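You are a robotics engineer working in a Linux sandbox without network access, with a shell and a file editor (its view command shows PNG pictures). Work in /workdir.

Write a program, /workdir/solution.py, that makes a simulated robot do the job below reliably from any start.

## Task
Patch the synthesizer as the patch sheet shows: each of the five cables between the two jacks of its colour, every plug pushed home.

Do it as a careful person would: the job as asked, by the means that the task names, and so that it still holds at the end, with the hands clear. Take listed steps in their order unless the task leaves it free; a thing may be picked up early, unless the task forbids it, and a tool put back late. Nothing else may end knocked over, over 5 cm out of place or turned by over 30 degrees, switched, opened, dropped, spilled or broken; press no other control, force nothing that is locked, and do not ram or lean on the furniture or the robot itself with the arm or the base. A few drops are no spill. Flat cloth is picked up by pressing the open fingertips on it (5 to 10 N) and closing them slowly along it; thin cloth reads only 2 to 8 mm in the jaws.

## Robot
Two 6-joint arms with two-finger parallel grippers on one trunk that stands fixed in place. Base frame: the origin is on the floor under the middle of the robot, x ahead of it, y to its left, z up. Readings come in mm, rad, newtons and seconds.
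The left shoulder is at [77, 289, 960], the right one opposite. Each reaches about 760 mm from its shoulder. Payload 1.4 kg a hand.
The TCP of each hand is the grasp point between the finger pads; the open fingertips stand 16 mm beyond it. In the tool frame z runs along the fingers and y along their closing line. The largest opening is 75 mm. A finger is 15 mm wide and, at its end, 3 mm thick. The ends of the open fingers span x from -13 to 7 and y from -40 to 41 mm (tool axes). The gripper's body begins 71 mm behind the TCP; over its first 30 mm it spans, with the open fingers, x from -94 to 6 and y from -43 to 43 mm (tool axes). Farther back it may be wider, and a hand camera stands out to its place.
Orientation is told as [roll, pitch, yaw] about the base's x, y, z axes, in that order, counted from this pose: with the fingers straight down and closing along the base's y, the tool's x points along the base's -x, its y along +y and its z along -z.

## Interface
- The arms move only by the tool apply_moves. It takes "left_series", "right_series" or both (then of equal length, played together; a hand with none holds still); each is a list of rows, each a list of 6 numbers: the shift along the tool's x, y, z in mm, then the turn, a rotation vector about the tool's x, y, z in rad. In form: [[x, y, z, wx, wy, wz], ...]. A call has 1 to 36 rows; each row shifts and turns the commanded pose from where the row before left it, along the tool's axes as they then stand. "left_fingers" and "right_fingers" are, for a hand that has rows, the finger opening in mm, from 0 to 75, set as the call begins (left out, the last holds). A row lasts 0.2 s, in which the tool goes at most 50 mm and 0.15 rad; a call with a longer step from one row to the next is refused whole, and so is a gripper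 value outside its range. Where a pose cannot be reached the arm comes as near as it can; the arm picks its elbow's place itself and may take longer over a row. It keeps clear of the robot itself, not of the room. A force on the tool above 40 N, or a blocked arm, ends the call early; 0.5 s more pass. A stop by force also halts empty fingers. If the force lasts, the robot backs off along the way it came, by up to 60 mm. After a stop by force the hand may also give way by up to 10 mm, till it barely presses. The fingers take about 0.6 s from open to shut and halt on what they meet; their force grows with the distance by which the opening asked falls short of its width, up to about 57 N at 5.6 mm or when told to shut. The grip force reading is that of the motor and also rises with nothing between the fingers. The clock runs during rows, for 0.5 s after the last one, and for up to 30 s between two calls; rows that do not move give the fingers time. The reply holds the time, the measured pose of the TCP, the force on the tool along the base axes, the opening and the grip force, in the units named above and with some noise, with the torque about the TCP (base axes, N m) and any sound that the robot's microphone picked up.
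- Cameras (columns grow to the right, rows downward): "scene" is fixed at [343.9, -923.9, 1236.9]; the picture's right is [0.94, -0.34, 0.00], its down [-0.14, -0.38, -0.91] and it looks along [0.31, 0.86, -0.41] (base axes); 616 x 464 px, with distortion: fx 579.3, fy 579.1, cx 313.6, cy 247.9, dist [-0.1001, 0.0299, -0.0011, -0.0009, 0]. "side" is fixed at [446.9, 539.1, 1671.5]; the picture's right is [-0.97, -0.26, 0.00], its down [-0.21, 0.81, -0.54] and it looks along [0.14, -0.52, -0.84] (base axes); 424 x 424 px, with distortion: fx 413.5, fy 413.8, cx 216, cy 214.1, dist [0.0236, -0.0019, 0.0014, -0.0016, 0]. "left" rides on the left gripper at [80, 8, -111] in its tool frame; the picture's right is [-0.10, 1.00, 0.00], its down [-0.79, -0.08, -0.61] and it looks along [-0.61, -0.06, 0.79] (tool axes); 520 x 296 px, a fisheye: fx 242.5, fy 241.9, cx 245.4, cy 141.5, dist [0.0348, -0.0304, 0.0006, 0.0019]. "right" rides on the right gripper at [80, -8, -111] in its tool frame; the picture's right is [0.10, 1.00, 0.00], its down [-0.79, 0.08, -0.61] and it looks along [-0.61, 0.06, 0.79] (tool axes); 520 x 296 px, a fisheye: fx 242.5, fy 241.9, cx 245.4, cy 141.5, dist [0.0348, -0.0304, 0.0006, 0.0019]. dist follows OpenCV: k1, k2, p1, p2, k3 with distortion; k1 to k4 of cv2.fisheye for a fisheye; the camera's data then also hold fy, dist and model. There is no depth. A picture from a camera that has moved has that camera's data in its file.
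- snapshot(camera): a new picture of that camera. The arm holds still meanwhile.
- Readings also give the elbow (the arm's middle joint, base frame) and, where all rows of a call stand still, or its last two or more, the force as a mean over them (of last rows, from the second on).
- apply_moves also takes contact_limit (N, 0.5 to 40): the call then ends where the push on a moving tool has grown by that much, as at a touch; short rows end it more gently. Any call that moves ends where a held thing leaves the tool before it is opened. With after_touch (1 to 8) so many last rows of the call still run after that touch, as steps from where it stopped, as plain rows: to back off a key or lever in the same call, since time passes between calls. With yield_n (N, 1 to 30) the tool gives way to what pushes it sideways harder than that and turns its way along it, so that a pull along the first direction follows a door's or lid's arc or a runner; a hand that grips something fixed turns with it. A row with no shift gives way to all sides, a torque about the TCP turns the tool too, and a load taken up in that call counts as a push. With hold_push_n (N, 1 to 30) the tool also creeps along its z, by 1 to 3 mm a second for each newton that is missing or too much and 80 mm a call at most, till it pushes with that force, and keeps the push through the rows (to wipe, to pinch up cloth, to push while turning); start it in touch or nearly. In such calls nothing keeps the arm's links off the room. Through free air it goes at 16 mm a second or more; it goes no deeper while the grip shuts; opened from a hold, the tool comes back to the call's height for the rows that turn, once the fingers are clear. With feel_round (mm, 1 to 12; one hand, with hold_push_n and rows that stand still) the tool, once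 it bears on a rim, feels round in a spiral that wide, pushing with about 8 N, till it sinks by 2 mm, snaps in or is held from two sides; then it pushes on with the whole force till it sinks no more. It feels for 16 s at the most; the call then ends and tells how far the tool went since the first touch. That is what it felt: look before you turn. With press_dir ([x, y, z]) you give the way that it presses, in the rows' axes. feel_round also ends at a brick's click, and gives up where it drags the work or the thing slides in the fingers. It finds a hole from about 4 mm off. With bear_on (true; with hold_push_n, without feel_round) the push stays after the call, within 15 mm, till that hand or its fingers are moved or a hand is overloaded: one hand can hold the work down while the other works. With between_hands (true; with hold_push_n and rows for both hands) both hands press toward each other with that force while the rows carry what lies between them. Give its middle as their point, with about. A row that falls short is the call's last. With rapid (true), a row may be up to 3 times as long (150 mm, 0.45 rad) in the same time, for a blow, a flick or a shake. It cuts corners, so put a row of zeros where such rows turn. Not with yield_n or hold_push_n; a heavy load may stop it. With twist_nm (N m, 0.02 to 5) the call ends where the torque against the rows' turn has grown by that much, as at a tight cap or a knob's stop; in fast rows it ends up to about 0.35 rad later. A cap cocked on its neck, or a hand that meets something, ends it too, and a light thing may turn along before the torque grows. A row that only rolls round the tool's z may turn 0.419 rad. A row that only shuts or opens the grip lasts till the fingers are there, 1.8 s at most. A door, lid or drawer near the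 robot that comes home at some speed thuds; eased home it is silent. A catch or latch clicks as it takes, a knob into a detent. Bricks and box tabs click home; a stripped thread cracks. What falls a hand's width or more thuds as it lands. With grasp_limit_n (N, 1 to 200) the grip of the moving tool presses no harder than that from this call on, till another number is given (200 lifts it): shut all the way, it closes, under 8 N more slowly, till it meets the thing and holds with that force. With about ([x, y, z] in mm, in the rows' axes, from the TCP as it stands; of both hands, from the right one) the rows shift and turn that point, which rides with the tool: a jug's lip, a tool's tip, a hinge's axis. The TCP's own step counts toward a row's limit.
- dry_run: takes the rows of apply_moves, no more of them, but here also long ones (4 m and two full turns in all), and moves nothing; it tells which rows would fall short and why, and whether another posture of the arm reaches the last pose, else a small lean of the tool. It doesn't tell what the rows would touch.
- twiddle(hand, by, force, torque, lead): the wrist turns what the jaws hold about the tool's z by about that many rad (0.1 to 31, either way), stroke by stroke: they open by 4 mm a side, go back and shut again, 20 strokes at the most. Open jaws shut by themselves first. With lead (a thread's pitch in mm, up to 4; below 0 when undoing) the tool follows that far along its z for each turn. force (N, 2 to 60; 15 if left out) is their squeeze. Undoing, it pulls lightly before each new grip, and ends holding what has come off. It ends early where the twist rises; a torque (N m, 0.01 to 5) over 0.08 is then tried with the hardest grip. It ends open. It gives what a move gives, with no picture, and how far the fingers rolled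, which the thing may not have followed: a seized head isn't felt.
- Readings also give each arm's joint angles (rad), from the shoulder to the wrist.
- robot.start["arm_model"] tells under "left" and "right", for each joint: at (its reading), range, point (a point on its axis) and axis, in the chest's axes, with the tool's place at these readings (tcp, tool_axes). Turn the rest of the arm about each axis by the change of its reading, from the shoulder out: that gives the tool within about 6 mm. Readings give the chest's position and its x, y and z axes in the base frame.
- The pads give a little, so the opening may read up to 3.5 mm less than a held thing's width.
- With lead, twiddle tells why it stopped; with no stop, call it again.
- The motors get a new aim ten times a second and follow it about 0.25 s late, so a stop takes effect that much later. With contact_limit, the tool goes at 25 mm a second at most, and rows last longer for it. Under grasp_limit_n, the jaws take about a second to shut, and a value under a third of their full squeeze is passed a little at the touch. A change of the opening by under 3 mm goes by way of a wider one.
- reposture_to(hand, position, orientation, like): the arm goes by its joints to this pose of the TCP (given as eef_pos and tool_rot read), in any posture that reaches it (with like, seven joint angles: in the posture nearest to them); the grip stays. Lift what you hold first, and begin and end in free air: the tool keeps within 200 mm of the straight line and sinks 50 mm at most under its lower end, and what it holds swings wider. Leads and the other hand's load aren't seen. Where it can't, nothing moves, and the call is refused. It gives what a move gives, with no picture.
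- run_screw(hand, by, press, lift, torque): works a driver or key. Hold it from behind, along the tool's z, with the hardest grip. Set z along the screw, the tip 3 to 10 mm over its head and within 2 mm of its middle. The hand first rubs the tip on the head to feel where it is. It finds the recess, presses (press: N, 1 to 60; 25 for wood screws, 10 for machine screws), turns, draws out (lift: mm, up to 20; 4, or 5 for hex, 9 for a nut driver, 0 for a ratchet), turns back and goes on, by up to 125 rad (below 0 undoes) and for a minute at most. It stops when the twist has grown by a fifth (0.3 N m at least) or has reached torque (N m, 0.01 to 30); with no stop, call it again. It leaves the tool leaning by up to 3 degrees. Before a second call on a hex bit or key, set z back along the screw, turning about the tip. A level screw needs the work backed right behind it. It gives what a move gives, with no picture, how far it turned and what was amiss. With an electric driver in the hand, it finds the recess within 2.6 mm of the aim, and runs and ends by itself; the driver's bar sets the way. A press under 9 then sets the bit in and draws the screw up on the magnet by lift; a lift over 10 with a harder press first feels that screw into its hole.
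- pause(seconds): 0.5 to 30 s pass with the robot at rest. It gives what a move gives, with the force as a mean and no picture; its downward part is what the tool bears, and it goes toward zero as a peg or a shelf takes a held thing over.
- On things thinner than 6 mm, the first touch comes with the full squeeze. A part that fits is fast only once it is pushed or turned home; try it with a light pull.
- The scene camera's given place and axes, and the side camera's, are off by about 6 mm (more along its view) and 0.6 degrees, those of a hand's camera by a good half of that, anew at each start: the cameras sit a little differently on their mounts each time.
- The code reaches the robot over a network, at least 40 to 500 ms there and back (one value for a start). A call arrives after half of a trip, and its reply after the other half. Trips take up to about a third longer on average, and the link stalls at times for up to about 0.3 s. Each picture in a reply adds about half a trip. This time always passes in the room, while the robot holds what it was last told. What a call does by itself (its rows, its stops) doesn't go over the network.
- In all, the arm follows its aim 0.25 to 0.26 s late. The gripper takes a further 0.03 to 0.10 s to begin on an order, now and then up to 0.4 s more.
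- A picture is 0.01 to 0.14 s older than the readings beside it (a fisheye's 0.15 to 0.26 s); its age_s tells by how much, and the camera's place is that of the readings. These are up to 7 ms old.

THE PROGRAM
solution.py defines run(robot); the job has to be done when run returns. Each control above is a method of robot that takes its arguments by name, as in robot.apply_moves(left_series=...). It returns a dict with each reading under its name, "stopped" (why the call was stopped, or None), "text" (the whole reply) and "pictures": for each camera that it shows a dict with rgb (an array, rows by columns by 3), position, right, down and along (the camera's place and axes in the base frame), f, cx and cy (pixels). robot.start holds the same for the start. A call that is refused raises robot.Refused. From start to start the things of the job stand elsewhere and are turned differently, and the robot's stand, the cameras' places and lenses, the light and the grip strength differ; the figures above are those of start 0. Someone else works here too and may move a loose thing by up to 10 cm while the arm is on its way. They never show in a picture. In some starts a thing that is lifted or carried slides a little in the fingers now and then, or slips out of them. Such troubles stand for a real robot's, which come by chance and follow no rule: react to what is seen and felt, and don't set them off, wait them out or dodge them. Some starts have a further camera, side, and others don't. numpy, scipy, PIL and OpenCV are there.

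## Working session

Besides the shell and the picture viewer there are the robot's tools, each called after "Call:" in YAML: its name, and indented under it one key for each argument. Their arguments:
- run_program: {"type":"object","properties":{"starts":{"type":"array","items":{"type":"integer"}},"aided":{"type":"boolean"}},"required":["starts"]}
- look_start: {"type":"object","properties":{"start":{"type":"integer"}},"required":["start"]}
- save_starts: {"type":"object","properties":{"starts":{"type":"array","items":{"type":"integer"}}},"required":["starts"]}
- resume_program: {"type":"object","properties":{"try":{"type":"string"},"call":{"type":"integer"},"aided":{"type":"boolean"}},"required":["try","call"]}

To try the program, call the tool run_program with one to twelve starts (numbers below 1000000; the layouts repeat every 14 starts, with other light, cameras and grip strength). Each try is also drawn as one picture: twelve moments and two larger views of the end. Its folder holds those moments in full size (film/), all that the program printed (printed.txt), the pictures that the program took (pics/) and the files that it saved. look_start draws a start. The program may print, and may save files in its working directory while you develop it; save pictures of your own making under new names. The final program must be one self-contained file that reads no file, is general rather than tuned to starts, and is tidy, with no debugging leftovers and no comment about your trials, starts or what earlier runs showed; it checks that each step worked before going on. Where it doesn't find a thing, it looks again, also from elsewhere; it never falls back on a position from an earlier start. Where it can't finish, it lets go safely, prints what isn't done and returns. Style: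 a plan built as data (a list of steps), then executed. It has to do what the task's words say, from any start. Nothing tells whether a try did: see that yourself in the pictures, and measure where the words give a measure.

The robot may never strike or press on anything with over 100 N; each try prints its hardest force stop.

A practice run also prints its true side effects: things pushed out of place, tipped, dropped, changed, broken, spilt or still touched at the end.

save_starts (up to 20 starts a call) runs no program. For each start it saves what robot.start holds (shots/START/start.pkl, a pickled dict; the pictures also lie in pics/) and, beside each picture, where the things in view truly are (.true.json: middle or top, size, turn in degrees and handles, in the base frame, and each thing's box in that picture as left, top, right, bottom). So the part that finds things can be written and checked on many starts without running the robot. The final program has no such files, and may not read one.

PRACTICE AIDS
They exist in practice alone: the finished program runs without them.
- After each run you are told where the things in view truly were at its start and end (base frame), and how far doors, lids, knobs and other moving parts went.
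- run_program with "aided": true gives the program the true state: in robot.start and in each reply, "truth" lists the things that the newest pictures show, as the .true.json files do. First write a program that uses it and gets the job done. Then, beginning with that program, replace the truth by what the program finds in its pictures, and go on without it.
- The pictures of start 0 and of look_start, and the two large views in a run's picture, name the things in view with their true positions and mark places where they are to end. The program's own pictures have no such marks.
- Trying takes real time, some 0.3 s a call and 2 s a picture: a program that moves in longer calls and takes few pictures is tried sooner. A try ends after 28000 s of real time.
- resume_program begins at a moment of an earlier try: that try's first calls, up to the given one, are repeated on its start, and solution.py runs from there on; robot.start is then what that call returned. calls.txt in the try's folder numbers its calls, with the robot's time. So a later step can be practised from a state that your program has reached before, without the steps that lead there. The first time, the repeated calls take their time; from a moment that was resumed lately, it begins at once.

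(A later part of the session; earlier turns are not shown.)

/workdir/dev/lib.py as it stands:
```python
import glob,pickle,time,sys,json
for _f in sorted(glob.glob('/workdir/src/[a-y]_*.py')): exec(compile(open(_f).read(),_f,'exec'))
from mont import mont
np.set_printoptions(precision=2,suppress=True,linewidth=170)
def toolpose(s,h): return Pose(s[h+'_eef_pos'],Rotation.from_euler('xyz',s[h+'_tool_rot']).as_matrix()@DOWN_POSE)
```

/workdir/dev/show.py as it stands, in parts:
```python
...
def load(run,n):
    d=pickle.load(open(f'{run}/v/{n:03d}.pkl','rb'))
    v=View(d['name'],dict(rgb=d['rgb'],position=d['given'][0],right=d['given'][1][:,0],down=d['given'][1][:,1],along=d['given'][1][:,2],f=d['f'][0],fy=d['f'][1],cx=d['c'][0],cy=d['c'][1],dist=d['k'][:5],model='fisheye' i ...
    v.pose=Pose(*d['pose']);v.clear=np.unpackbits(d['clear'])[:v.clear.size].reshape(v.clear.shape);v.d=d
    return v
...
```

```bash
cd /workdir; cat src/e_sight.py src/e_upright.py; sed -n 1,153p src/a_geo.py
```

```text
# ---------------------------------------------------------------- seeing plugs

# The coloured parts of a plug along its axis: from, to, radius.
SECTIONS = ((PIN, PIN + BODY, PLUG_RADIUS), (PIN + BODY, PLUG_LENGTH, 3.1), (PLUG_LENGTH, PLUG_LENGTH + 7, CABLE_RADIUS))
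# Where plugs are looked for (panel frame).
REACH = np.array([[-300., -600., -200.], [300., 600., 400.]])


class Plug:
    """The middle of a plug's body and the direction from there to its cable."""

    def __init__(self, middle, back):
        self.middle, self.back = np.array(middle, float), unit(back)
        self.tip = self.at(0)

    def at(self, distance):
        return self.middle + (distance - MIDDLE) * self.back

    def lowest(self):
        rim = PLUG_RADIUS * np.hypot(*self.back[:2])
        return min(self.tip[2] - PIN_RADIUS / 2, self.at(PIN)[2] - rim, self.at(PIN + BODY)[2] - rim)


def outside_plug(eye, rays, middles, backs, sections=SECTIONS):
    """By how much each ray misses each of these plugs (plugs by rays); below 0 where it hits."""
    tips = middles - MIDDLE * backs - eye
    cos = backs @ rays.T
    sin = np.sqrt(np.maximum(1 - cos * cos, 1e-6))
    across = abs(np.cross(backs, tips) @ rays.T) / sin
    along = (cos * (tips @ rays.T) - (backs * tips).sum(1)[:, None]) / sin
    misses = []
    for start, end, radius in sections:
        bulge = abs(cos) * np.sqrt(np.maximum(radius ** 2 - across ** 2, 0))
        misses.append(np.maximum(across - radius, np.maximum(start * sin - along, along - end * sin) - bulge))
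    return np.min(misses, 0)


def behind_case(panel, eye, points):
    """Whether the synthesizer stands between the eye and each point."""
    return box_crossed(CASE + [[-1, -1, 0], [1, 1, -4]], panel.inv() @ eye, panel.inv() @ points)


class Window:
    """The pixels of a picture round a place, with how much each one tells about a plug of one colour."""

    def __init__(self, view, colour, panel, place, radius=42.):
        self.eye, self.doubt = view.pose.p, view.doubt
        distance = norm(place - self.eye)
        self.pixel = distance / view.f[0]
        centre, half = view.project(place), radius / self.pixel * 1.2
        stride = max(1, int(.9 / self.pixel))
        u, v = np.meshgrid(*[np.arange(max(0, int(c - half)), min(n, int(c + half)), stride)
                             for c, n in zip(centre, view.size)])
        u, v = u.ravel(), v.ravel()
        self.rays = view.rays(np.stack([u, v], -1))
        self.value = view.colour(colour)[v, u]
        others = cv2.dilate((view.cable_pixels() > (view.colour(colour) > .2)).astype(np.uint8), np.ones((3, 3)))
        hidden = (view.clear[v, u] == 0) | (others[v, u] > 0) | behind_case(panel, self.eye, self.eye + distance * self.rays)
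        self.weight = np.where(hidden, self.value > .5, 1.) * (self.rays @ unit(place - self.eye) > distance / np.hypot(distance, radius))
        self.shift = np.zeros(3)

    def cover(self, middles, backs, softness, pixels=np.s_[:]):
        miss = outside_plug(self.eye + self.shift, self.rays[pixels], middles, backs)
        return 1 / (1 + np.exp(np.clip(miss / max(softness, .4 * self.pixel), -30, 30)))

    def near(self, plug, reach):
        miss = outside_plug(self.eye + self.shift, self.rays, plug.middle[None], plug.back[None])[0]
        return np.flatnonzero((miss < reach) & (self.weight > 0))

    def agreement(self, plug):
        """The share of the plug's body that is in sight, how much of that has the colour, and how much round it."""
        arguments = (self.eye + self.shift, self.rays, plug.middle[None], plug.back[None])
        body, whole = outside_plug(*arguments, SECTIONS[:1])[0], outside_plug(*arguments)[0]
        inner = (body < -self.pixel / 2) & (self.weight > 0)
        rim = (whole > 1.2 * self.pixel) & (body < 3 + 1.2 * self.pixel) & (self.weight > 0)
        stem = (whole < -self.pixel / 4) & (body > 2) & (self.weight > 0)
        in_sight = inner.sum() / max((body < -self.pixel / 2).sum(), 1)
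        return np.array([in_sight] + [(self.value[part].sum() + 2 * usual) / (part.sum() + 2)
                                      for part, usual in ((inner, .5), (rim, .2), (stem, .7))])


def fit_plug(windows, plug, prior, softness=(2., 2., 1.2, 1.2, .6, .6, 0, 0, 0, 0)):
    """Move a plug till its outline matches all windows. prior(plug) gives further misfits, in sigmas."""
    steps, count = np.vstack([np.zeros(6), np.diag([.05] * 3 + [.003] * 3)]), len(windows)
    for window in windows:
        window.shift = np.zeros(3)
    for soft in softness:
        variants = [Plug(plug.middle + s[:3], plug.back + s[3:]) for s in steps]
        middles, backs = np.array([p.middle for p in variants]), np.array([p.back for p in variants])
        info, pull = np.diag([.01] * 3 + [4.] * 3 + [0.] * 3 * count), np.zeros(6 + 3 * count)

        def add(misfits, columns, signs):
            J = ((misfits[1:] - misfits[0]) / steps[1:].sum(1)[:, None])[signs[0]] * signs[1][:, None]
            info[np.ix_(columns, columns)] += J @ J.T
            pull[columns] -= J @ misfits[0]

        add(np.array([prior(p) for p in variants]), np.arange(6), (np.arange(6), np.ones(6)))
        for i, window in enumerate(windows):
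            pixels, own = window.near(plug, 4 * max(soft, window.pixel)), 6 + 3 * i + np.arange(3)
            add(window.cover(middles, backs, soft, pixels) - window.value[pixels], np.r_[:6, own],
                (np.r_[:6, :3], np.r_[np.ones(6), -np.ones(3)]))
            info[own, own] += window.doubt ** -2
            pull[own] -= window.shift / window.doubt ** 2
        step = np.linalg.solve(info, pull)
        step /= max(1, norm(step[:3]) / 4, norm(step[3:6]) / .25)
        plug = Plug(plug.middle + step[:3], plug.back + step[3:6])
        for i, window in enumerate(windows):
            window.shift = window.shift + step[6 + 3 * i:9 + 3 * i]
    plug.spread = np.linalg.inv(info)[:3, :3]
    return plug


def plug_evidence(windows, plug):
    """How well the windows bear a plug out: about 1 for each that shows it, below 0 for each that denies it."""
    total = 0.
    for window in windows:
        in_sight, inner, rim, stem = window.agreement(plug)
        strain = max(norm(window.shift) / window.doubt - 2, 0)
        total += min(1.5 * in_sight, 1) * max(1 - 3 * (1 - inner) - 1.5 * rim - .8 * (1 - stem) - .3 * strain, -1)
    return total


def sphere_directions(count):
    z = np.linspace(-1, 1, count)
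    turn = 2.39996 * np.arange(count)
    return np.stack([np.sqrt(1 - z * z) * np.cos(turn), np.sqrt(1 - z * z) * np.sin(turn), z], -1)


class Sight(Bench):
    """Finds plugs and cables in pictures."""

    def ground(self, point):
        local = self.panel.inv() @ point
        over_case = np.all((local[:2] > CASE[0, :2]) & (local[:2] < CASE[1, :2]))
        return self.panel.p[2] if over_case else self.mat

    def in_sight(self, view, points):
        return (view.sample(view.clear, view.project(points)) > 0) & ~behind_case(self.panel, view.pose.p, points)

    def resting(self, plug):
        """A plug most likely touches the ground, and most likely lies flat."""
        height, slope = (plug.lowest() - self.ground(plug.middle)) / 1.2, plug.back[2] / .06
        return np.array([height / (1 + (height / 2) ** 2) ** .4, slope / (1 + (slope / 1.5) ** 2) ** .45])

    def thick_places(self, views, colour, top):
        """Places at which the pictures show this colour as thick as a plug's body."""
        widths = [cv2.distanceTransform((v.colour(colour) > .45).astype(np.uint8), cv2.DIST_L2, 5) for v in views]
        widest = [cv2.dilate(w, np.ones((5, 5))) for w in widths]
        heights, found = self.mat + np.r_[PLUG_RADIUS, -60:top:3], []
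        for view, width in zip(views, widths):
            ridge = cv2.GaussianBlur(width, (0, 0), 1.5)
            for pixel in np.argwhere((ridge == cv2.dilate(ridge, np.ones((7, 7)))) & (width > 1.3))[:, ::-1]:
                points = view.on_level(np.tile(pixel, (len(heights), 1)), heights)
                local = self.panel.inv() @ points
                score = .4 * (heights == heights[0]) - .002 * abs(heights - self.mat)
                for other, wide in zip(views, widest):
                    pixel_size = norm(points - other.pose.p) / other.f[0]
                    radius = (other.sample(wide, other.project(points)) - .5) * pixel_size
                    match = np.maximum(1 - (abs(radius - 5.8) / (1.8 + pixel_size)) ** 2, -1)
                    score += np.where(self.in_sight(other, points) | (other is view), match, np.maximum(match, 0))
                score[(box_distance(local, CASE) < 0) | (box_distance(local, REACH) > 0)
                      | ((local[:, 0] > CASE[0, 0]) & (heights < self.mat - 8))] = -9
                found.append((score.max(), points[score.argmax()]))
        places = []
        for score, point in sorted(found, key=lambda f: -f[0]):
            if score > .6 and all(norm(point - p) > 12 for p in places):
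                places.append(point)
        return places

    def plug_at(self, views, colour, place):
        """The plug that fits the pictures best about this place, with the evidence for it."""
        windows = [w for w in (Window(view, colour, self.panel, place) for view in views) if w.weight.any()]
        backs = np.vstack([sphere_directions(140)[42:], [heading(a) for a in rad(np.arange(0, 360, 15))]])
        misfit = np.zeros(len(backs))
        for window in windows:
            pixels = np.flatnonzero(window.weight)[::3]
            cover = window.cover(np.tile(place, (len(backs), 1)), backs, 1.5, pixels)
            misfit += ((cover - window.value[pixels]) ** 2).sum(1) * window.pixel ** 2
        best, back = (-9, None), backs[misfit.argmin()]
        for start in (back, back * [-1, -1, 1], -back)[:2 + (back[2] > .3)]:
            plug = fit_plug(windows, Plug(place, start), self.resting)
            best = max(best, (plug_evidence(windows, plug), plug), key=lambda b: b[0])
        return best

    def loose_plugs(self, views, colour, top=130.):
        """The plugs of this colour that the pictures show outside the jacks, the surest first."""
        taken = [self.panel @ (jack_place(jack) + [0, 0, BODY / 2]) for jack in self.seated]
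        found = []
        for place in self.thick_places(views, colour, top)[:6]:
            if all(norm(place - p) > 14 for p in taken + [plug.middle for _, plug in found]):
                evidence, plug = self.plug_at(views, colour, place)
                log(f"    {colour} at {self.panel.inv() @ plug.middle} heading {np.degrees(azimuth(plug.back)):.0f} rise {np.degrees(np.arcsin(plug.back[2])):.0f} evidence {evidence:.2f}")  # DEV
                if evidence > .5:
                    found.append((evidence, plug))
        plugs = []
        for evidence, plug in sorted(found, key=lambda f: -f[0]):
            plug.evidence = evidence
            if all(norm(plug.middle - p) > 11 for p in taken + [other.middle for other in plugs]):
                plugs.append(plug)
        return plugs[:2 - list(self.seated.values()).count(colour)]

    def cable_on_mat(self, views, colour, least):
        """Points along a cable where at least so many pictures show it on the mat, and its direction at each."""
        grid = self.panel @ plane_grid(*MAT.T, 1.5, CABLE_RADIUS - PANEL_HEIGHT)
        shown, denied = np.zeros(grid.shape[:2]), np.zeros(grid.shape[:2])
        for view in views:
            seen = self.in_sight(view, grid) & (norm(grid - view.pose.p) < 450)
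            value = view.sample(view.colour(colour), view.project(grid)) * seen
            shown += cv2.dilate(value, np.ones((3, 3))) > .35
            denied += cv2.erode(seen.astype(np.uint8), np.ones((7, 7))) * (cv2.dilate(value, np.ones((7, 7))) < .2)
        cloud, points, tangents = grid[(shown >= least) & (shown > 2 * denied)], [], []
        for point in cloud[::3]:
            if all(norm(point - other) > 8 for other in points[-60:]):
                near = cloud[norm(cloud - point) < 9]
                if len(near) > 10:
                    spreads, axes = np.linalg.eigh(np.cov(near.T))
                    if spreads[2] > 2 * spreads[1]:
                        points.append(point + axes[:, 1] * ((near.mean(0) - point) @ axes[:, 1]))
                        tangents.append(axes[:, 2])
        return np.reshape(points, (-1, 3)), np.reshape(tangents, (-1, 3))


# ---------------------------------------------------------------- measuring an upright plug

class Outline:
    """A picture's part round an upright plug, redrawn to scale with the plug's axis along its columns."""

    RES, HALF = 0.25, 40.
    GRIP_RADIUS, SHAFT_RADIUS = 5.2, 1.5

    def __init__(self, view, colour, frame, expected):
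        """The plug's expected pose, and all later ones, are given in this frame."""
        self.view, self.eye, centre = view, frame.inv() @ view.pose.p, expected @ [0, 0, PIN + 4]
        self.distance, self.along = norm(centre - self.eye), unit(centre - self.eye)
        self.across = unit(np.cross(self.along, expected.R[:, 2]))
        self.up = np.cross(self.across, self.along)
        steps = np.arange(-self.HALF, self.HALF, self.RES)
        points = frame @ (centre + steps[None, :, None] * self.across + steps[:, None, None] * self.up)
        u, v = np.moveaxis(view.project(points).astype(np.float32), -1, 0)
        rgb = cv2.remap(view.rgb.astype(np.float32), u, v, cv2.INTER_CUBIC, borderMode=cv2.BORDER_REPLICATE)
        rgb = cv2.GaussianBlur(2 * rgb - rgb.mean(-1, keepdims=True), (0, 0), .55 * self.distance / view.f[0] / self.RES)
        slopes = [norm(np.gradient(rgb, self.RES, axis=axis)) for axis in (1, 0)]
        self.maps = np.dstack([cv2.remap(view.colour(colour), u, v, cv2.INTER_LINEAR)]
                              + [slope / (slope + 25) for slope in slopes]).astype(np.float32)

    def flat(self, points):
        way = points - self.eye
        return np.stack([way @ self.across, way @ self.up], -1) * (self.distance / (way @ self.along))[:, None]

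    def terms(self, tips, backs):
        """For each of these plugs, how well the picture shows its colour, its sides, its lower edge and its pin."""
        base = self.flat(tips + PIN * backs)
        up = self.flat(tips + (PIN + 1) * backs) - base
        across = unit(up) @ [[0, -1], [1, 0]]
        bulge = abs(self.along @ backs.mean(0)) / np.sqrt(1 - (self.along @ backs.mean(0)) ** 2)

        def read(r, s):
            r, s = np.broadcast_arrays(r, s)
            places = base[:, None] + r.reshape(-1, 1) * across[:, None] + s.reshape(-1, 1) * up[:, None]
            places = ((places + self.HALF) / self.RES).astype(np.float32)
            return np.moveaxis(cv2.remap(self.maps, places[..., 0], places[..., 1], cv2.INTER_LINEAR), -1, 0)

        radius, sides, heights = self.GRIP_RADIUS, np.array([[-1], [1]]), np.arange(1.5, 22, 2.)
        bounded = np.maximum(read(sides * (radius - 2.2), heights)[0] - read(sides * (radius + 2.2), heights)[0], 0)
        flanks = 2 * (read(sides * radius, heights)[1] * np.minimum(1.5 * bounded, 1)).mean(1)
        r = np.linspace(-4, 4, 7)
        rim = -bulge * np.sqrt(radius ** 2 - r ** 2)
        bounded = np.maximum(read(r, rim + 2.2)[0] - read(r, rim - 2.2)[0], 0)
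        bottom = (read(r, rim)[2] * np.minimum(1.5 * bounded, 1)).mean(1)
        shaft = np.linspace(1 - PIN, rim.min() - 1.5, 7)
        pin = read(sides * self.SHAFT_RADIUS, shaft)[1].reshape(len(tips), 2, -1)
        colour = read(np.linspace(-3, 3, 4)[:, None], np.arange(1, 8, 2.))[0].mean(1) - read(r, rim - 3.5)[0].mean(1) / 2
        return np.array([colour, flanks, bottom, np.sqrt(pin[:, 0] * pin[:, 1]).mean(1)])

    def score(self, tips, backs):
        return np.array([.6, 1., .7, .7]) @ self.terms(tips, backs)


def fit_upright(outlines, pose, pivot, spread):
    """The plug's pose that fits the outlines best, and for each whether it shows the plug there.

    The plug is shifted along and turned about the axes of its expected pose by about spread, round a
    point that lies pivot up its axis.
    """
    rng = np.random.default_rng(0)

    def plugs(z):
        shift, tilt = z[:, :3] * spread[:3], z[:, 3:] * spread[3:]
        backs = unit(np.c_[tilt, np.ones(len(z))])
        return pose @ (shift + pivot * (UP - backs)), backs @ pose.R.T

    z = 1.2 * rng.normal(size=(6000, 5))
    for kept in (200, 100, 60, 40, 30, 20, 20, 20):
        value = sum(outline.score(*plugs(z)) for outline in outlines) - .025 * (z * z).sum(1)
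        best = z[np.argsort(-value)[:kept]]
        z = np.vstack([best, np.repeat(best, 1000 // kept, 0) + rng.multivariate_normal(
            np.zeros(5), .5 * np.cov(best.T), 1000 // kept * kept)])
    tip, back = plugs(best.mean(0)[None])
    across = unit(np.cross(back[0], pose.R[:, 0]))
    found = Pose(tip[0], np.array([np.cross(across, back[0]), across, back[0]]).T)
    terms = [outline.terms(tip, back)[:, 0] for outline in outlines]
    log("   terms", *np.round(100 * np.array(terms)))  # DEV
    return found, [colour > .2 and flanks + bottom > .3 for colour, flanks, bottom, _ in terms]
"""Patch the synthesizer as its patch sheet shows.

Lengths are mm and angles rad, unless a name or comment says degrees. The panel frame has its origin on the
panel in the middle of the OUT row; x points to the knobs, y to the left, z up.
"""
import contextlib
import functools
import heapq
import itertools
from collections import namedtuple

import cv2
import numpy as np
from scipy import ndimage
from scipy.optimize import least_squares
from scipy.spatial.distance import cdist
from scipy.spatial.transform import Rotation

HANDS = ("left", "right")
UP = np.array([0., 0., 1.])
DOWN_POSE = np.diag([-1., 1., -1.])
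rad = np.radians


class Trouble(Exception):
    """A step did not work."""


# ---------------------------------------------------------------- geometry

def unit(v):
    v = np.asarray(v, float)
    return v / np.maximum(np.linalg.norm(v, axis=-1, keepdims=True), 1e-12)


def norm(v):
    return np.linalg.norm(v, axis=-1)


def rot(v):
    angle = np.sqrt(v[0] ** 2 + v[1] ** 2 + v[2] ** 2)
    if angle < 1e-12:
        return np.eye(3)
    k = np.array([[0, -v[2], v[1]], [v[2], 0, -v[0]], [-v[1], v[0], 0]]) / angle
    return np.eye(3) + np.sin(angle) * k + (1 - np.cos(angle)) * k @ k


def rotvec(R):
    return Rotation.from_matrix(R).as_rotvec()


def wrap(angle):
    return (angle + np.pi) % (2 * np.pi) - np.pi


def heading(angle):
    return np.array([np.cos(angle), np.sin(angle), 0.])


def azimuth(v):
    return np.arctan2(v[1], v[0])


class Pose:
    """A rigid transform."""

    def __init__(self, p=(0, 0, 0), R=None):
        self.p = np.array(p, float)
        self.R = np.eye(3) if R is None else R

    def __matmul__(self, other):
        if isinstance(other, Pose):
            return Pose(self.p + self.R @ other.p, self.R @ other.R)
        return np.asarray(other, float) @ self.R.T + self.p

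    def inv(self):
        return Pose(-self.p @ self.R, self.R.T)

    def shifted(self, by):
        return Pose(self.p + by, self.R)

    def nudged(self, d):
        """Shifted by d[:3] and turned about its own origin by d[3:], both in the parent's axes."""
        return Pose(self.p + d[:3], rot(d[3:]) @ self.R)

    def minus(self, other):
        return np.r_[self.p - other.p, rotvec(self.R @ other.R.T)]


def tool_axes(yaw, tilt):
    """Fingers closing level, turned to the heading yaw and tilted from straight down toward it."""
    return rot([0, 0, yaw]) @ rot([0, -tilt, 0]) @ DOWN_POSE


# ---------------------------------------------------------------- arm kinematics

SHOULDER = {"left": np.array([60., 300., 960.]), "right": np.array([60., -300., 960.])}
JOINT_RANGE = np.array([[-2.58, 2.58], [-1.535, 2.059], [0.035, 3.054],
                        [-1.535, 1.535], [-1.535, 1.535], [-2.059, 2.059]])
UPPER_ARM, FOREARM, WRIST_LINK, WRIST_TO_TCP = 264., np.array([-60., 0., 245.]), 74., np.array([44., 0., 166.3])


def forward(hand, q):
    """The tool's pose, and the places of shoulder, elbow, wrist pitch joint and wrist centre."""
    A = rot([0, 0, q[0]])
    points = [SHOULDER[hand] + A @ [20, 0, 0]]
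    for angle, link in zip(q[1:4], ([0, 0, UPPER_ARM], FOREARM, [0, 0, WRIST_LINK])):
        A = A @ rot([0, angle, 0])
        points.append(points[-1] + A @ link)
    A = A @ rot([-q[4], 0, 0]) @ rot([0, 0, q[5]])
    return Pose(points[-1] + A @ WRIST_TO_TCP, A), np.array(points)


def inverse(hand, pose):
    """Joint angles for a pose (None if too far) and the reach that is left over."""
    wrist = pose.p - pose.R @ WRIST_TO_TCP - SHOULDER[hand]
    swing = azimuth(wrist)
    out, side, z = heading(swing), heading(swing + np.pi / 2), pose.R[:, 2]
    link = unit(z - side * (z @ side))
    joint = wrist - WRIST_LINK * link
    r, h = joint @ out - 20, joint[2]
    span, a, b = np.hypot(r, h), UPPER_ARM, norm(FOREARM)
    if not 60 < span < a + b:
        return None, a + b - span
    lift = np.arctan2(r, h) - np.arccos((a * a + span * span - b * b) / (2 * a * span))
    elbow = np.pi - np.arccos((a * a + b * b - span * span) / (2 * a * b)) + np.arctan2(-FOREARM[0], FOREARM[2])
    x0 = np.cross(side, link)
    roll = np.arctan2(pose.R[:, 0] @ np.cross(z, x0), pose.R[:, 0] @ x0)
    pitch = wrap(np.arctan2(link @ out, link[2]) - lift - elbow)
    return np.array([swing, lift, elbow, pitch, np.arcsin(np.clip(z @ side, -1, 1)), roll]), a + b - span


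def within_range(q, margin):
    return q is not None and bool(np.all((q > JOINT_RANGE[:, 0] + margin) & (q < JOINT_RANGE[:, 1] - margin)))


# Sections of a finger: z, x from, x to, thickness (tool axes).
FINGER = ((16, -5, 6, 3), (-25, -43, 7, 14), (-52, -72, 7, 26), (-54, -94, 7, 28), (-70, -94, 7, 28))


def finger_corners(side, opening):
    return np.array([[[x, side * (opening / 2 + y), z] for x in (x0, x1) for y in (0, thick)]
                     for z, x0, x1, thick in FINGER], float)


def inside_hand(points, opening, margin):
    """Which points (tool frame) lie in the fingers or the gripper's body."""
    x, y, z = np.moveaxis(points, -1, 0)
    levels, backs, fronts, thick = np.array(FINGER[::-1], float).T
    inner = np.where(z > levels[0], opening / 2 - margin, -1)
    return ((z < levels[-1] + margin) & (z > -200) & (x < np.interp(z, levels, fronts) + margin)
            & (x > np.interp(z, levels, backs) - 1.4 * margin)
            & (abs(y) > inner) & (abs(y) < opening / 2 + np.interp(z, levels, thick) + margin))
```

```bash
cd /workdir; ls dev runs 2>/dev/null | head -80 | tr '\n' ' '; echo; cat dev/build.py dev/ed.py dev/brief.py; wc -l dev/devhooks/* 2>/dev/null; ls
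```

```text
dev: base.py brief.py build.py cal.pkl colours.py crop.py ctx.py devhooks.py ed.py exp1.py exp2.py exp3.py exp4.py exp5.py exp6.py exp7.py face0.png face2.png face5.png kin.py lib.py m.png m0.png m1.png m2.png m3.png m5.png mock.py mont.py offline.py poses.pkl reg.py show.py sight011.pkl sight012.pkl src_v1 src_v2 t1.py t10.py t11.py t12.py t13.py t14.py t15.py t16.py t17.py t18.py t19.py t2.py t20.py t21.py t22.py t23.py t24.py t25.py t26.py t27.py t28.py t29.py t3.py t30.py t31.py t32.py t33.py t34.py t35.py t36.py t37.py t38.py t4.py t5.py t6.py t7.py t8.py t9.py truth.py  runs: 002_start0 
import glob,sys,re
src=''.join(open(f).read() for f in sorted(glob.glob('/workdir/src/[a-z]_*.py')))
if sys.argv[1]=='final':
    src=''.join(l for l in src.splitlines(True) if not l.rstrip().endswith('# DEV'))
else:
    src+=open('/workdir/dev/devhooks.py').read()+open('/workdir/dev/truth.py').read()
    if sys.argv[1].endswith('.py'): src+=open(sys.argv[1]).read()
    elif sys.argv[1]=='dev' and len(sys.argv)>2:
        src+=f'\n_STOP[0]={sys.argv[2]}\n'
    elif sys.argv[1]=='resume':
        path=glob.glob(f'/workdir/runs/{sys.argv[2]}*/ck_{sys.argv[3]}.pkl')[0];n=int(sys.argv[4]) if len(sys.argv)>4 else 99
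        src+=f'\ndef run(robot):\n    b,plan,i=restore(robot,{path!r})\n    _STOP[0]=i+{n}\n    try: carry_out(b,plan,i)\n    except Done: pass\n    b.free_hands()\n'
    src+='\n_run=run\ndef run(robot):\n    t0=time.process_time()\n    try: _run(Spy(robot))\n    except Done: pass\n    except Exception:\n        import traceback;log(traceback.format_exc());raise\n    finally: log("cpu",time.process_time()-t0)\n'
compile(src,'solution','exec')
open('/workdir/solution.py','w').write(src)
W='/workdir/src/'
def sub(f,a,b):
    s=open(W+f).read(); assert s.count(a)==1,(f,s.count(a),a); open(W+f,'w').write(s.replace(a,b))
def swap(f,start,end,new):
    s=open(W+f).read(); i=s.index(start); j=s.index(end,i+1) if end else len(s); open(W+f,'w').write(s[:i]+new+s[j:])
import sys,glob,re
run=glob.glob('/workdir/runs/'+sys.argv[1])[0];steps=sys.argv[2:]
on=not steps;t=0
for l in open(run+'/log.txt'):
    m=re.match(r'  (left|right) t=([\d.]+)',l)
    if m: t=m.group(2);continue
    m=re.match(r'\[pic (\d+)',l)
    if m: pic=m.group(1);continue
    if l.startswith('CHECKPOINT'): on=not steps or l.split()[2] in steps
    if 'fall short' in l or 'heard: snap' in l and not steps: continue
    if not on or l.startswith(('look','    ','   terms','push','mouth','sheet','errors','rms','search')): continue
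    if not steps and not l.startswith(('===','TROUBLE','   TEXT','stage','pinch','lane','drag','regrip','DRIFT','cpu','Trace')): continue
    l=re.sub(r' +',' ',l).replace('np.','').replace("'",'').replace('[ ','[')
    l=l.replace('========= a ','== ').replace(' plug into ',' ').replace(' jack ','')
    print(f'{float(t):.0f}s p{pic}',l.rstrip()[:230])
dev
pics
runs
shots
solution.py
src
start0
```

```bash
cd /workdir; cat dev/devhooks.py dev/truth.py; cat dev/mock.py; cat dev/t30.py; ls runs | tail -12; cp -r src dev/src_v3
```

```text
import pickle, time, os
np.set_printoptions(precision=1, suppress=True, linewidth=200)
_LOGF = open('log.txt', 'a')
def log(*a):
    print(*a, file=_LOGF, flush=True)
_N = [0]
_TRUTH = {}
def dump(view, bench):
    _N[0] += 1
    os.makedirs('v', exist_ok=True)
    d = dict(name=view.name, rgb=view.rgb, f=view.f, c=view.c, k=view.k, fisheye=view.fisheye, pose=(view.pose.p, view.pose.R), given=(view.given.p, view.given.R), clear=np.packbits(view.clear),
             panel=bench.panel and (bench.panel.p, bench.panel.R), seated=dict(bench.seated), truth=_TRUTH.get('last'),
             arms={h: dict(q=a.q, reading=(a.reading.p, a.reading.R), errors=a.errors, opening=a.opening, pose=(a.pose.p, a.pose.R), camera=(a.camera.p, a.camera.R)) for h, a in bench.arms.items()})
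    pickle.dump(d, open(f'v/{_N[0]:03d}.pkl', 'wb'))
    if bench.face.learnt and not bench.seated: pickle.dump(bench.face.__dict__, open('v/face.pkl', 'wb'))
    log(f'[pic {_N[0]} {view.name}]')
class Spy:
    def __init__(s, robot): s.r = robot; s.start = robot.start; s.Refused = robot.Refused; s.n = 0
    def __getattr__(s, k):
        f = getattr(s.r, k)
        def g(**kw):
            r = f(**kw); s.n += 1
            if k == 'snapshot': _TRUTH['last'] = r.get('truth')
            extra = [l for l in r.get('text', '').split('\n') if not any(l.startswith(x) for x in ('t:', 'left_', 'right_', 'chest', 'taken', 'left joints', 'right joints'))]
            extra = [l for l in extra if not l.startswith(('every row', 'stops so far'))]
            if extra: log('   TEXT', extra)
            return r
        return g

def truths(name):
    return [t for t in _TRUTH.get('last') or [] if t['name']==name]
def true_panel(b):
    t=truths('desk synthesizer')
    if t: _TRUTH['panel']=(np.array(t[0]['centre'])+[0,0,18.5],t[0]['yaw']+90)
    if 'panel' not in _TRUTH: return None
    return Pose(_TRUTH['panel'][0],rot([0,0,rad(_TRUTH['panel'][1])]))@Pose([-2,0,0])
def true_plugs_now(b,colour):
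    P=true_panel(b)
    if P is None: return []
    F=b.panel@P.inv();out=[]
    for t in truths(colour+' patch plug'):
        a,k=rad(t['yaw']+90),rad(t['tilt']);back=F.R@(heading(a)*np.sin(k)+UP*np.cos(k))
        out.append((Plug(F@np.array(t['centre'],float)+2*back,back),t))
    return out
def show(b,p):
    return f"{b.panel.inv()@p.middle} head {np.degrees(azimuth(p.back@b.panel.R)):.0f} rise {np.degrees(np.arcsin(p.back[2])):.0f}"
def check_lying(b,colour,plugs):
    log('LYING',colour,[show(b,p)+f' ev {p.evidence:.1f}' for p in plugs],'TRUE',[show(b,p) for p,t in true_plugs_now(b,colour)])
def check_hand(b,arm,colour,held,snap=True):
    if not _TRUTH.get('last'): return
    if snap: b.picture(arm.hand)
    for p,t in true_plugs_now(b,colour):
        if norm(p.middle-arm.pose.p)<35:
            a=p.back@arm.pose.R;log('   INHAND tip',arm.pose.inv()@p.tip,'model',held.p,'lean',round(np.degrees(np.arctan2(-a[0],-a[2])),1),'ERR',p.tip-arm.pose@held.p)
def check_seat(b,jack,colour):
    for p,t in true_plugs_now(b,colour):
        if norm(p.tip-b.panel@jack_place(jack))<20: log('   TRUE gap',t['centre'][2]-806,'tilt',t['tilt'])
def film(b,arm=None):
    if _TRUTH.get('last'):
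        b.picture(b.fixed[0])
        if arm: b.picture(arm.hand)
class _P(pickle.Pickler):
    def persistent_id(s,o):
        if isinstance(o,Spy): return 'robot'
        if isinstance(o,type) and globals().get(o.__name__) is o and o.__name__ in ('Patcher','Arm','Pose','View','Face','Plug','Step','Grasp','Touch'): return o.__name__
class _U(pickle.Unpickler):
    def persistent_load(s,n): return s.robot if n=='robot' else globals()[n]
def checkpoint(b,plan,index):
    n=b.robot.n;log('CHECKPOINT',n,index)
    _P(open(f'ck_{n}.pkl','wb')).dump((b,[(s.text,s.action.__name__,s.arguments) for s in plan],index,dict(_TRUTH)))
    if index>=_STOP[0]: raise Done()
class Done(Exception): pass
_STOP=[99]
def restore(robot,path):
    u=_U(open(path,'rb'));u.robot=robot;b,plan,index,t=u.load();_TRUTH.update(t)
    robot.n=int(path.split('_')[-1][:-4])
    return b,[Step(t,getattr(b,a),g) for t,a,g in plan],index
from lib import *
import os
os.makedirs('/tmp/mock',exist_ok=True);os.chdir('/tmp/mock')
if os.path.exists('log.txt'): os.remove('log.txt')
import lib
exec(open('/workdir/dev/devhooks.py').read(),lib.__dict__)
from lib import *
from lib import _TRUTH
class Mock:
    Refused=RuntimeError
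    def __init__(s,st):
        s.start=pickle.load(open(f'/workdir/shots/{st}/start.pkl','rb'));s.t=0
        s.pose={h:toolpose(s.start,h) for h in HANDS};s.w={h:75. for h in HANDS}
        s.mount={h:s.pose[h].inv()@View(h,s.start['pictures'][h]).given for h in HANDS}
        for c in s.start['pictures']:
            for t in json.load(open(f'/workdir/shots/{st}/pics/000_{c}.true.json'))['things']:
                if 'synth' in t['name']: s.panel=Pose(np.array(t['centre'])+[0,0,17],rot([0,0,rad(t['yaw']+90)]))@Pose([-2,0,0])
        if not hasattr(s,'panel'): s.panel=Pose([523,-50,794])
        s.tex=cv2.imread('/workdir/dev/face0.png')[::-1,::-1].copy()
    def reply(s):
        r=dict(t=round(s.t,1),stopped=None,text='',pictures={})
        for h in HANDS:
            q=inverse(h,s.pose[h])[0];m=-1 if h=='left' else 1
            r[h+'_eef_pos']=s.pose[h].p;r[h+'_tool_rot']=Rotation.from_matrix(s.pose[h].R@DOWN_POSE.T).as_euler('xyz');r[h+'_ft_force']=[0,0,0];r[h+'_gripper_width']=s.w[h]
            r[h+'_joint angles']=[m*q[0],q[1],0,q[2],q[3],np.pi/2-m*q[4],m*q[5]]
        return r
    def apply_moves(s,**k):
        for h in HANDS:
            for row in k.get(h+'_series',[]):
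                assert norm(row[:3])<=50 and norm(row[3:])<=.15
                s.pose[h]=s.pose[h]@Pose(row[:3],rot(row[3:]));s.t+=.2
            if h+'_fingers' in k: s.w[h]=k[h+'_fingers']
        s.t+=.5
        return s.reply()
    def dry_run(s,**k): return dict(text='every row is in reach')
    def reposture_to(s,hand,position,orientation,like=None):
        s.pose[hand]=Pose(position,Rotation.from_euler('xyz',orientation).as_matrix()@DOWN_POSE);return s.reply()
    def snapshot(s,camera):
        d=dict(s.start['pictures'][camera])
        if camera in HANDS:
            c=s.pose[camera]@s.mount[camera];d.update(position=c.p,right=c.R[:,0],down=c.R[:,1],along=c.R[:,2])
            v=View(camera,d);uv=np.stack(np.meshgrid(np.arange(1040),np.arange(592)),-1)/2-.25
            P=(s.panel.inv()@v.on_level(uv,s.panel.p[2])).astype(np.float32)
            d['rgb']=cv2.resize(cv2.remap(s.tex,(P[...,1]-FACE_Y[0])*2-.5,(P[...,0]-FACE_X[0])*2-.5,cv2.INTER_LINEAR,borderValue=(90,90,90)),(520,296),interpolation=cv2.INTER_AREA)
        return dict(pictures={camera:d},text='')
from mock import *
import lib
lib.log=lambda *a:print('     ',*a)
def hairpin(o,a,n):
    pts=[o+a*s+n*sg*(22-6*max(0,s-100)/60) for sg in (-1,1) for s in np.arange(35,165,8)]
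    tg=[a]*len(pts)
    for ph in rad(np.arange(-90,91,30)):
        pts.append(o+a*(170+16*np.cos(ph))+n*16*np.sin(ph));tg.append(-a*np.sin(ph)+n*np.cos(ph))
    return np.array(pts),np.array(tg)
X,Y=np.eye(3)[:2];Z=2-PANEL_HEIGHT
rng=np.random.default_rng(int(sys.argv[1]))
for st in map(int,sys.argv[2:]):
    m=Mock(st);b=Patcher(m);b.panel=m.panel.shifted(1.5*UP);P=b.panel
    if int(sys.argv[1]):
        for a in b.arms.values(): a.believe(np.r_[0,0,0,rad(2.7)*rng.normal(size=3).clip(-2,2),np.zeros(12)])
    print('start',st,P.p,round(np.degrees(azimuth(P.R[:,0]))),[a.shift for a in b.arms.values()])
    cab={'purple':(np.array([187,-78,Z]),Y,X,('OUT',2))}
    if st==8: cab.update(yellow=(np.array([-53,240,Z]),X,Y,('OUT',0)),red=(np.array([-53,335,Z]),X,Y,('OUT',1)))
    if st==12: cab.update(green=(np.array([-53,-240,Z]),X,Y,('OUT',4)),blue=(np.array([-53,-335,Z]),X,Y,('OUT',3)))
    for c,(o,a,n,j) in cab.items():
        t=time.time();print('  ',c)
        pts,tg=hairpin(o,a,n);pts=P@pts;tg=tg@P.R.T;plugs=[Plug(P@(o+sg*22*n+4*UP),P.R@a) for sg in (-1,1)]
        d=cdist(pts,[p.middle for p in plugs]).min(1);off=d.max()-d;s=b.seating_costs(j)
        gs=[b.choose_grasp(p,s) for p in plugs]
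        pinch=b.choose_pinch(pts,tg,off)
        if pinch: b.choose_lane(pinch,b.stages_for(c,s,pinch.tool.p)[0])
        else: b.choose_drag(pts,off)
        print('       time',round(time.time()-t,1))
013_start2
013_start203
013_start8
014_start2
015_start0
015_start10
015_start101
015_start11
015_start12
015_start2
015_start6
015_start8
```

```bash
cd /workdir; ls runs/015_start0 | head -30 | tr '\n' ' '; ls runs/015_start0/film | tr '\n' ' '; python dev/brief.py 015_start0 | head -60
```

```text
calls.txt ck_131.pkl ck_181.pkl ck_449.pkl ck_510.pkl ck_631.pkl ck_685.pkl ck_74.pkl ck_847.pkl ck_905.pkl ck_959.pkl film film.png log.txt pics printed.txt solution.py v 00_0s.png 01_47s.png 02_101s.png 03_165s.png 04_259s.png 05_396s.png 06_537s.png 07_565s.png 08_700s.png 09_865s.png 10_1066s.png 11_1274s.png 106s p20 == green OUT5
158s p28 regrip [-0. -0.1 0.8]
170s p29 == green IN4
227s p38 == blue OUT4
303s p48 regrip [0.9 1. 0.8]
347s p52 TROUBLE the plug does not stand in its jack
352s p52 == blue OUT4
404s p59 TROUBLE the plug sits too badly in the hand to reach its jack
409s p59 stage cost 8.1 at [-35. -250. -45.5] heading -0
409s p59  TEXT [heard: pop, pop]
432s p63 == blue IN5
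498s p74 == purple IN6
544s p80 stage cost 8.6 at [-55. -370. -45.5] heading 60
669s p98 == purple OUT3
743s p108 TROUBLE no hand gets at the purple plug
752s p108 == purple OUT3
775s p111 TROUBLE no hand gets at the purple plug
782s p111 == yellow OUT1
833s p119 regrip [0.4 0.5 0.3]
833s p119 TROUBLE the plug has slipped
845s p119 == yellow OUT1
1016s p135 == yellow IN1
1081s p143 regrip [-0.6 0.1 -0. ]
1100s p145 == red OUT2
1176s p155 regrip [-0.2 -1. 0.3]
1188s p156 == red IN3
1254s p164 regrip [-0.4 -0.2 -1.2]
1274s p165 cpu 176.128406409
```

View /workdir/start0/pics/000_side.png

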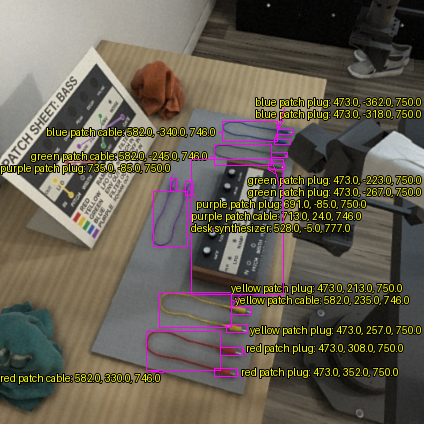

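View /workdir/start0/pics/000_scene.png

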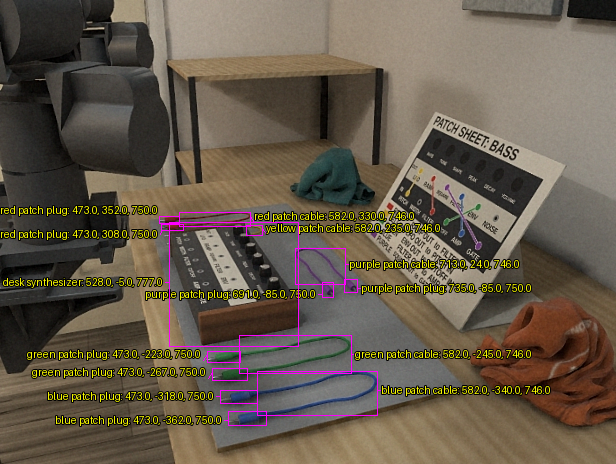

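```bash
cd /workdir; for r in runs/01[2-5]*; do echo -n "$(basename $r): "; grep -h "TEXT" $r/log.txt | grep -o "heard: [a-z, ]*" | sed 's/heard: //; s/snap/s/g; s/ //g' | tr '\n' ' '; echo; done; grep -h TEXT runs/015*/log.txt | grep -v heard | cut -c1-110 | sed 's/[0-9.]\+/N/g' | sort | uniq -c | sort -rn | head -12; grep -n "def \|^class " src/b_cam.py; sed -n '/def cable_pixels/,/^class Face/p' src/b_cam.py | head -50
```

```text
012_start10: 
012_start101: 
012_start12: 
012_start2: 
012_start203: 
012_start8: 
013_start0: s s 
013_start10: s s 
013_start101: 
013_start11: s s 
013_start12: s 
013_start2: s s 
013_start203: s s 
013_start8: 
014_start2: 
015_start0: s s pop,pop s s s s s s 
015_start10: s s s s s s s 
015_start101: s s s s s s 
015_start11: s s s s s s s s s 
015_start12: s s s s s s s s 
015_start2: s s pop,pop s s s s s s s 
015_start6: s s s s s s s s 
015_start8: s s s s s s s 
    111    TEXT ['left hand would fall short: row N (row N: the arm would meet the other arm; short by N mm and N
     15    TEXT ['left hand would fall short: row N, N (row N: the arm would meet the other arm; short by N mm an
      2    TEXT ['stopped in row N (right hand): the force on the tool passed its limit at N N (the readings are from
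      2    TEXT ['left hand would fall short: row N, N, N, N, N (row N: the arm would meet the other arm; short 
      1    TEXT ['the right forearm leant on something, up to N N']
      1    TEXT ['stopped in row N (right hand): the held thing left the tool; the commanded pose is now the measured 
      1    TEXT ['stopped in row N (right hand): the arm was blocked; the commanded pose is now the measured one']
      1    TEXT ['right hand would fall short: row N, N, N, N, N (row N: the arm would meet the other arm; short
      1    TEXT ['right hand would fall short: row N, N, N, N (row N: the arm would meet the other arm; short by N m
      1    TEXT ['right hand would fall short: row N, N, N (row N: the arm would meet the other arm; short by N mm a
      1    TEXT ['right hand would fall short: row N, N, N (row N: the arm would meet the other arm; short by N
      1    TEXT ['right hand would fall short: row N, N (row N: the arm would meet the other arm; short by N mm and 
9:class View:
12:    def __init__(self, name, data):
27:    def colour(self, name):
38:    def cable_pixels(self):
41:    def lens(self, q):
56:    def project(self, points, pose=None):
59:    def rays(self, pixels):
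71:    def on_level(self, pixels, z):
75:    def sample(self, image, pixels):
81:    def hide(self, points, margin):
90:    def hide_hand(self, tool, opening, margin):
98:def pose_jacobian(view, pose, points):
114:def jack_place(jack):
122:def plane_grid(x_range, y_range, res, z=0.):
127:def masked_correlation(image, seen, patch, least=0.5):
129:    def slide(a, b):
141:def peak(score):
153:class Face:
156:    def __init__(self):
172:    def rectified(view, pose, margin, res):
180:    def search(self, view, pose, margin, turns, scales, res=2.):
193:    def matches(self, view, pose, margin, res):
209:    def register(self, view, guess, spread, margins=(12, 6, 3, 3)):
219:            def step(weights):
224:            def agreement(d, tolerance):
238:    def learn(self, view, pose):
    def cable_pixels(self):
        return (sum(self.colour(name) for name in COLOURS) > .4).astype(np.uint8)

    def lens(self, q):
        k = self.k
        if self.fisheye:
            r = np.hypot(q[..., 0], q[..., 1])
            t = np.arctan2(r, q[..., 2])
            s = np.minimum(t * t, 2.)
            scale = t * (1 + s * (k[0] + s * (k[1] + s * (k[2] + s * k[3])))) / np.maximum(r, 1e-9)
            return q[..., :2] * scale[..., None] * self.f + self.c
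        depth = np.maximum(q[..., 2], 1e-3)
        x, y = q[..., 0] / depth, q[..., 1] / depth
        s = np.minimum(x * x + y * y, 1.2)
        m = 1 + s * (k[0] + s * (k[1] + s * k[4]))
        return np.stack([x * m + 2 * k[2] * x * y + k[3] * (s + 2 * x * x),
                         y * m + k[2] * (s + 2 * y * y) + 2 * k[3] * x * y], -1) * self.f + self.c

    def project(self, points, pose=None):
        return self.lens((pose or self.pose).inv() @ points)

    def rays(self, pixels):
        pixels = np.asarray(pixels, float)
        n = (pixels - self.c) / self.f
        for _ in range(10):
            if self.fisheye:
                t = norm(n)[..., None]
                q = np.concatenate([n * np.sinc(t / np.pi), np.cos(t)], -1)
            else:
                q = np.concatenate([n, np.ones_like(n[..., :1])], -1)
            n = n + (pixels - self.lens(q)) / self.f
        return unit(q) @ self.pose.R.T

    def on_level(self, pixels, z):
        rays = self.rays(pixels)
        return self.pose.p + rays * ((z - self.pose.p[2]) / np.minimum(rays[..., 2], -1e-3))[..., None]

    def sample(self, image, pixels):
        """The image's values at these pixels, zero outside it."""
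        shape = pixels.shape[:-1]
        uv = np.clip(pixels, -99, 9999).astype(np.float32).reshape(-1, shape[-1], 2)
        return cv2.remap(image, uv[..., 0], uv[..., 1], cv2.INTER_LINEAR).reshape(shape + image.shape[2:])

    def hide(self, points, margin):
        """Mark what lies behind the hull of these points as not to be used."""
        local = self.pose.inv() @ np.reshape(points, (-1, 3))
        local = local[local[:, 2] > 0.15 * norm(local)]
        if len(local) > 2:
            hull = cv2.convexHull(np.round(np.clip(self.lens(local), -3000, 3000)).astype(np.int32))
            cv2.fillConvexPoly(self.clear, hull, 0)
```

```bash
cd /workdir; cat > dev/last.py <<'E'
import sys,glob,pickle
for run in sorted(glob.glob('/workdir/runs/'+sys.argv[1])):
    seen={}
    for f in sorted(glob.glob(run+'/v/[0-9]*.pkl'))[-14:]:
        t=pickle.load(open(f,'rb'))['truth'] or []
        for c in ('yellow','red','purple','blue','green'):
            p=[x for x in t if x['name']==c+' patch plug']
            if len(p)>=len(seen.get(c,[])): seen[c]=[round(x['centre'][2]) for x in p]
    print(run.split('/')[-1],seen)
E
python dev/last.py '015*'; grep -n -B12 -A3 "pop, pop" runs/015_start2/log.txt | cut -c1-170; grep -h -B6 "forearm leant" runs/015*/log.txt | cut -c1-200
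```

```text
015_start0 {'yellow': [806, 806], 'red': [806, 806], 'purple': [806, 760], 'blue': [806, 750], 'green': [750, 750]}
015_start10 {'yellow': [806, 806], 'red': [806, 806], 'purple': [764, 806], 'blue': [804, 750], 'green': [807, 807]}
015_start101 {'yellow': [807, 803], 'red': [806, 806], 'purple': [750, 750], 'blue': [806, 750], 'green': [807, 806]}
015_start11 {'yellow': [806, 807], 'red': [806, 806], 'purple': [807, 743], 'blue': [807, 807], 'green': [806, 806]}
015_start12 {'yellow': [807, 808], 'red': [806, 807], 'purple': [806, 807], 'blue': [806, 784], 'green': [806, 812]}
015_start2 {'yellow': [806, 806], 'red': [806, 807], 'purple': [806, 806], 'blue': [806, 756], 'green': [752, 743]}
015_start6 {'yellow': [806, 756], 'red': [806, 806], 'purple': [807, 806], 'blue': [806, 750], 'green': [806, 806]}
015_start8 {'yellow': [806, 771], 'red': [806, 802], 'purple': [806, 806], 'blue': [750, 806], 'green': [807, 807]}
450-set down off by [ 0.  -0.8 -1.5 -0.1 -0.4 -0.6]
451-  right t=411.2 rows=5 at=[541.7 -69.7 823. ] err=[ 1.4 -1.4 -1.1] F=[-1.9 -0.3  0.1] w=9.9 {'right_fingers': 0.0} 
452-  right t=412.8 rows=5 at=[521.1 -70.7 852.7] err=[ 2.3 -2.1 -4.5] F=[3.1 0.7 0. ] w=9.9 {} 
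453-[pic 67 right]
454-   INHAND tip [27.1 -1.2 25.5] model [27.   0.  27.6] lean 73.8 ERR [-0.7 -1.5  1.8]
455-mouth turn 0.0 1.207951498997788
456-brushing route 8
457-   TEXT ['stopped in row 7 (right hand): the force on the tool passed its limit at 58 N (the readings are from after the stop); the commanded pose is now the measured
458-  right t=417.0 rows=14 at=[495.4 -94.8 883.6] err=[28.8 26.8 11.6] F=[-0.5 -0.8 -1.1] w=9.9 {} stopped in row 7 (right hand): the force on the tool passed its limit 
459-TROUBLE the right arm was stopped: stopped in row 7 (right hand): the force on the tool passed its limit at 58 N (the readings are from after the stop); the commanded
460-stage cost 8.4 at [ -55.  -370.   -45.5] heading 60
461-brushing route 8
462:   TEXT ['heard: pop, pop']
463-  right t=426.2 rows=11 at=[ 442.  -120.3 1113.6] err=[-0.  -0.4 -0.3] F=[-2.3 -0.7 -2.8] w=9.9 {} 
464-[pic 68 scene]
465-  right t=431.6 rows=23 at=[ 516.7 -436.8 1127.7] err=[-2.   1.5 -2.6] F=[3.1 0.  0. ] w=9.9 {} 
push 8 tip [ -0.6  -1.2 -10.2] [-5.5  1.2 10.5] 
  right t=494.9 rows=4 at=[ 462.3 -221.3  815.2] err=[21.7  5.1 33.8] F=[-3.4  1.6 11. ] w=10.5 {} 
push 11 tip [ -1.6  -2.  -12.6] [-3.4  1.6 11. ] 
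   TEXT ['heard: snap']
  right t=496.7 rows=4 at=[ 461.6 -221.3  810.8] err=[28.1  7.4 40.6] F=[-2.8  1.5 14.6] w=10.5 {} 
push 14 tip [ -2.6  -2.1 -17.1] [-2.8  1.5 14.6] heard: snap
   TEXT ['the right forearm leant on something, up to 4 N']
```

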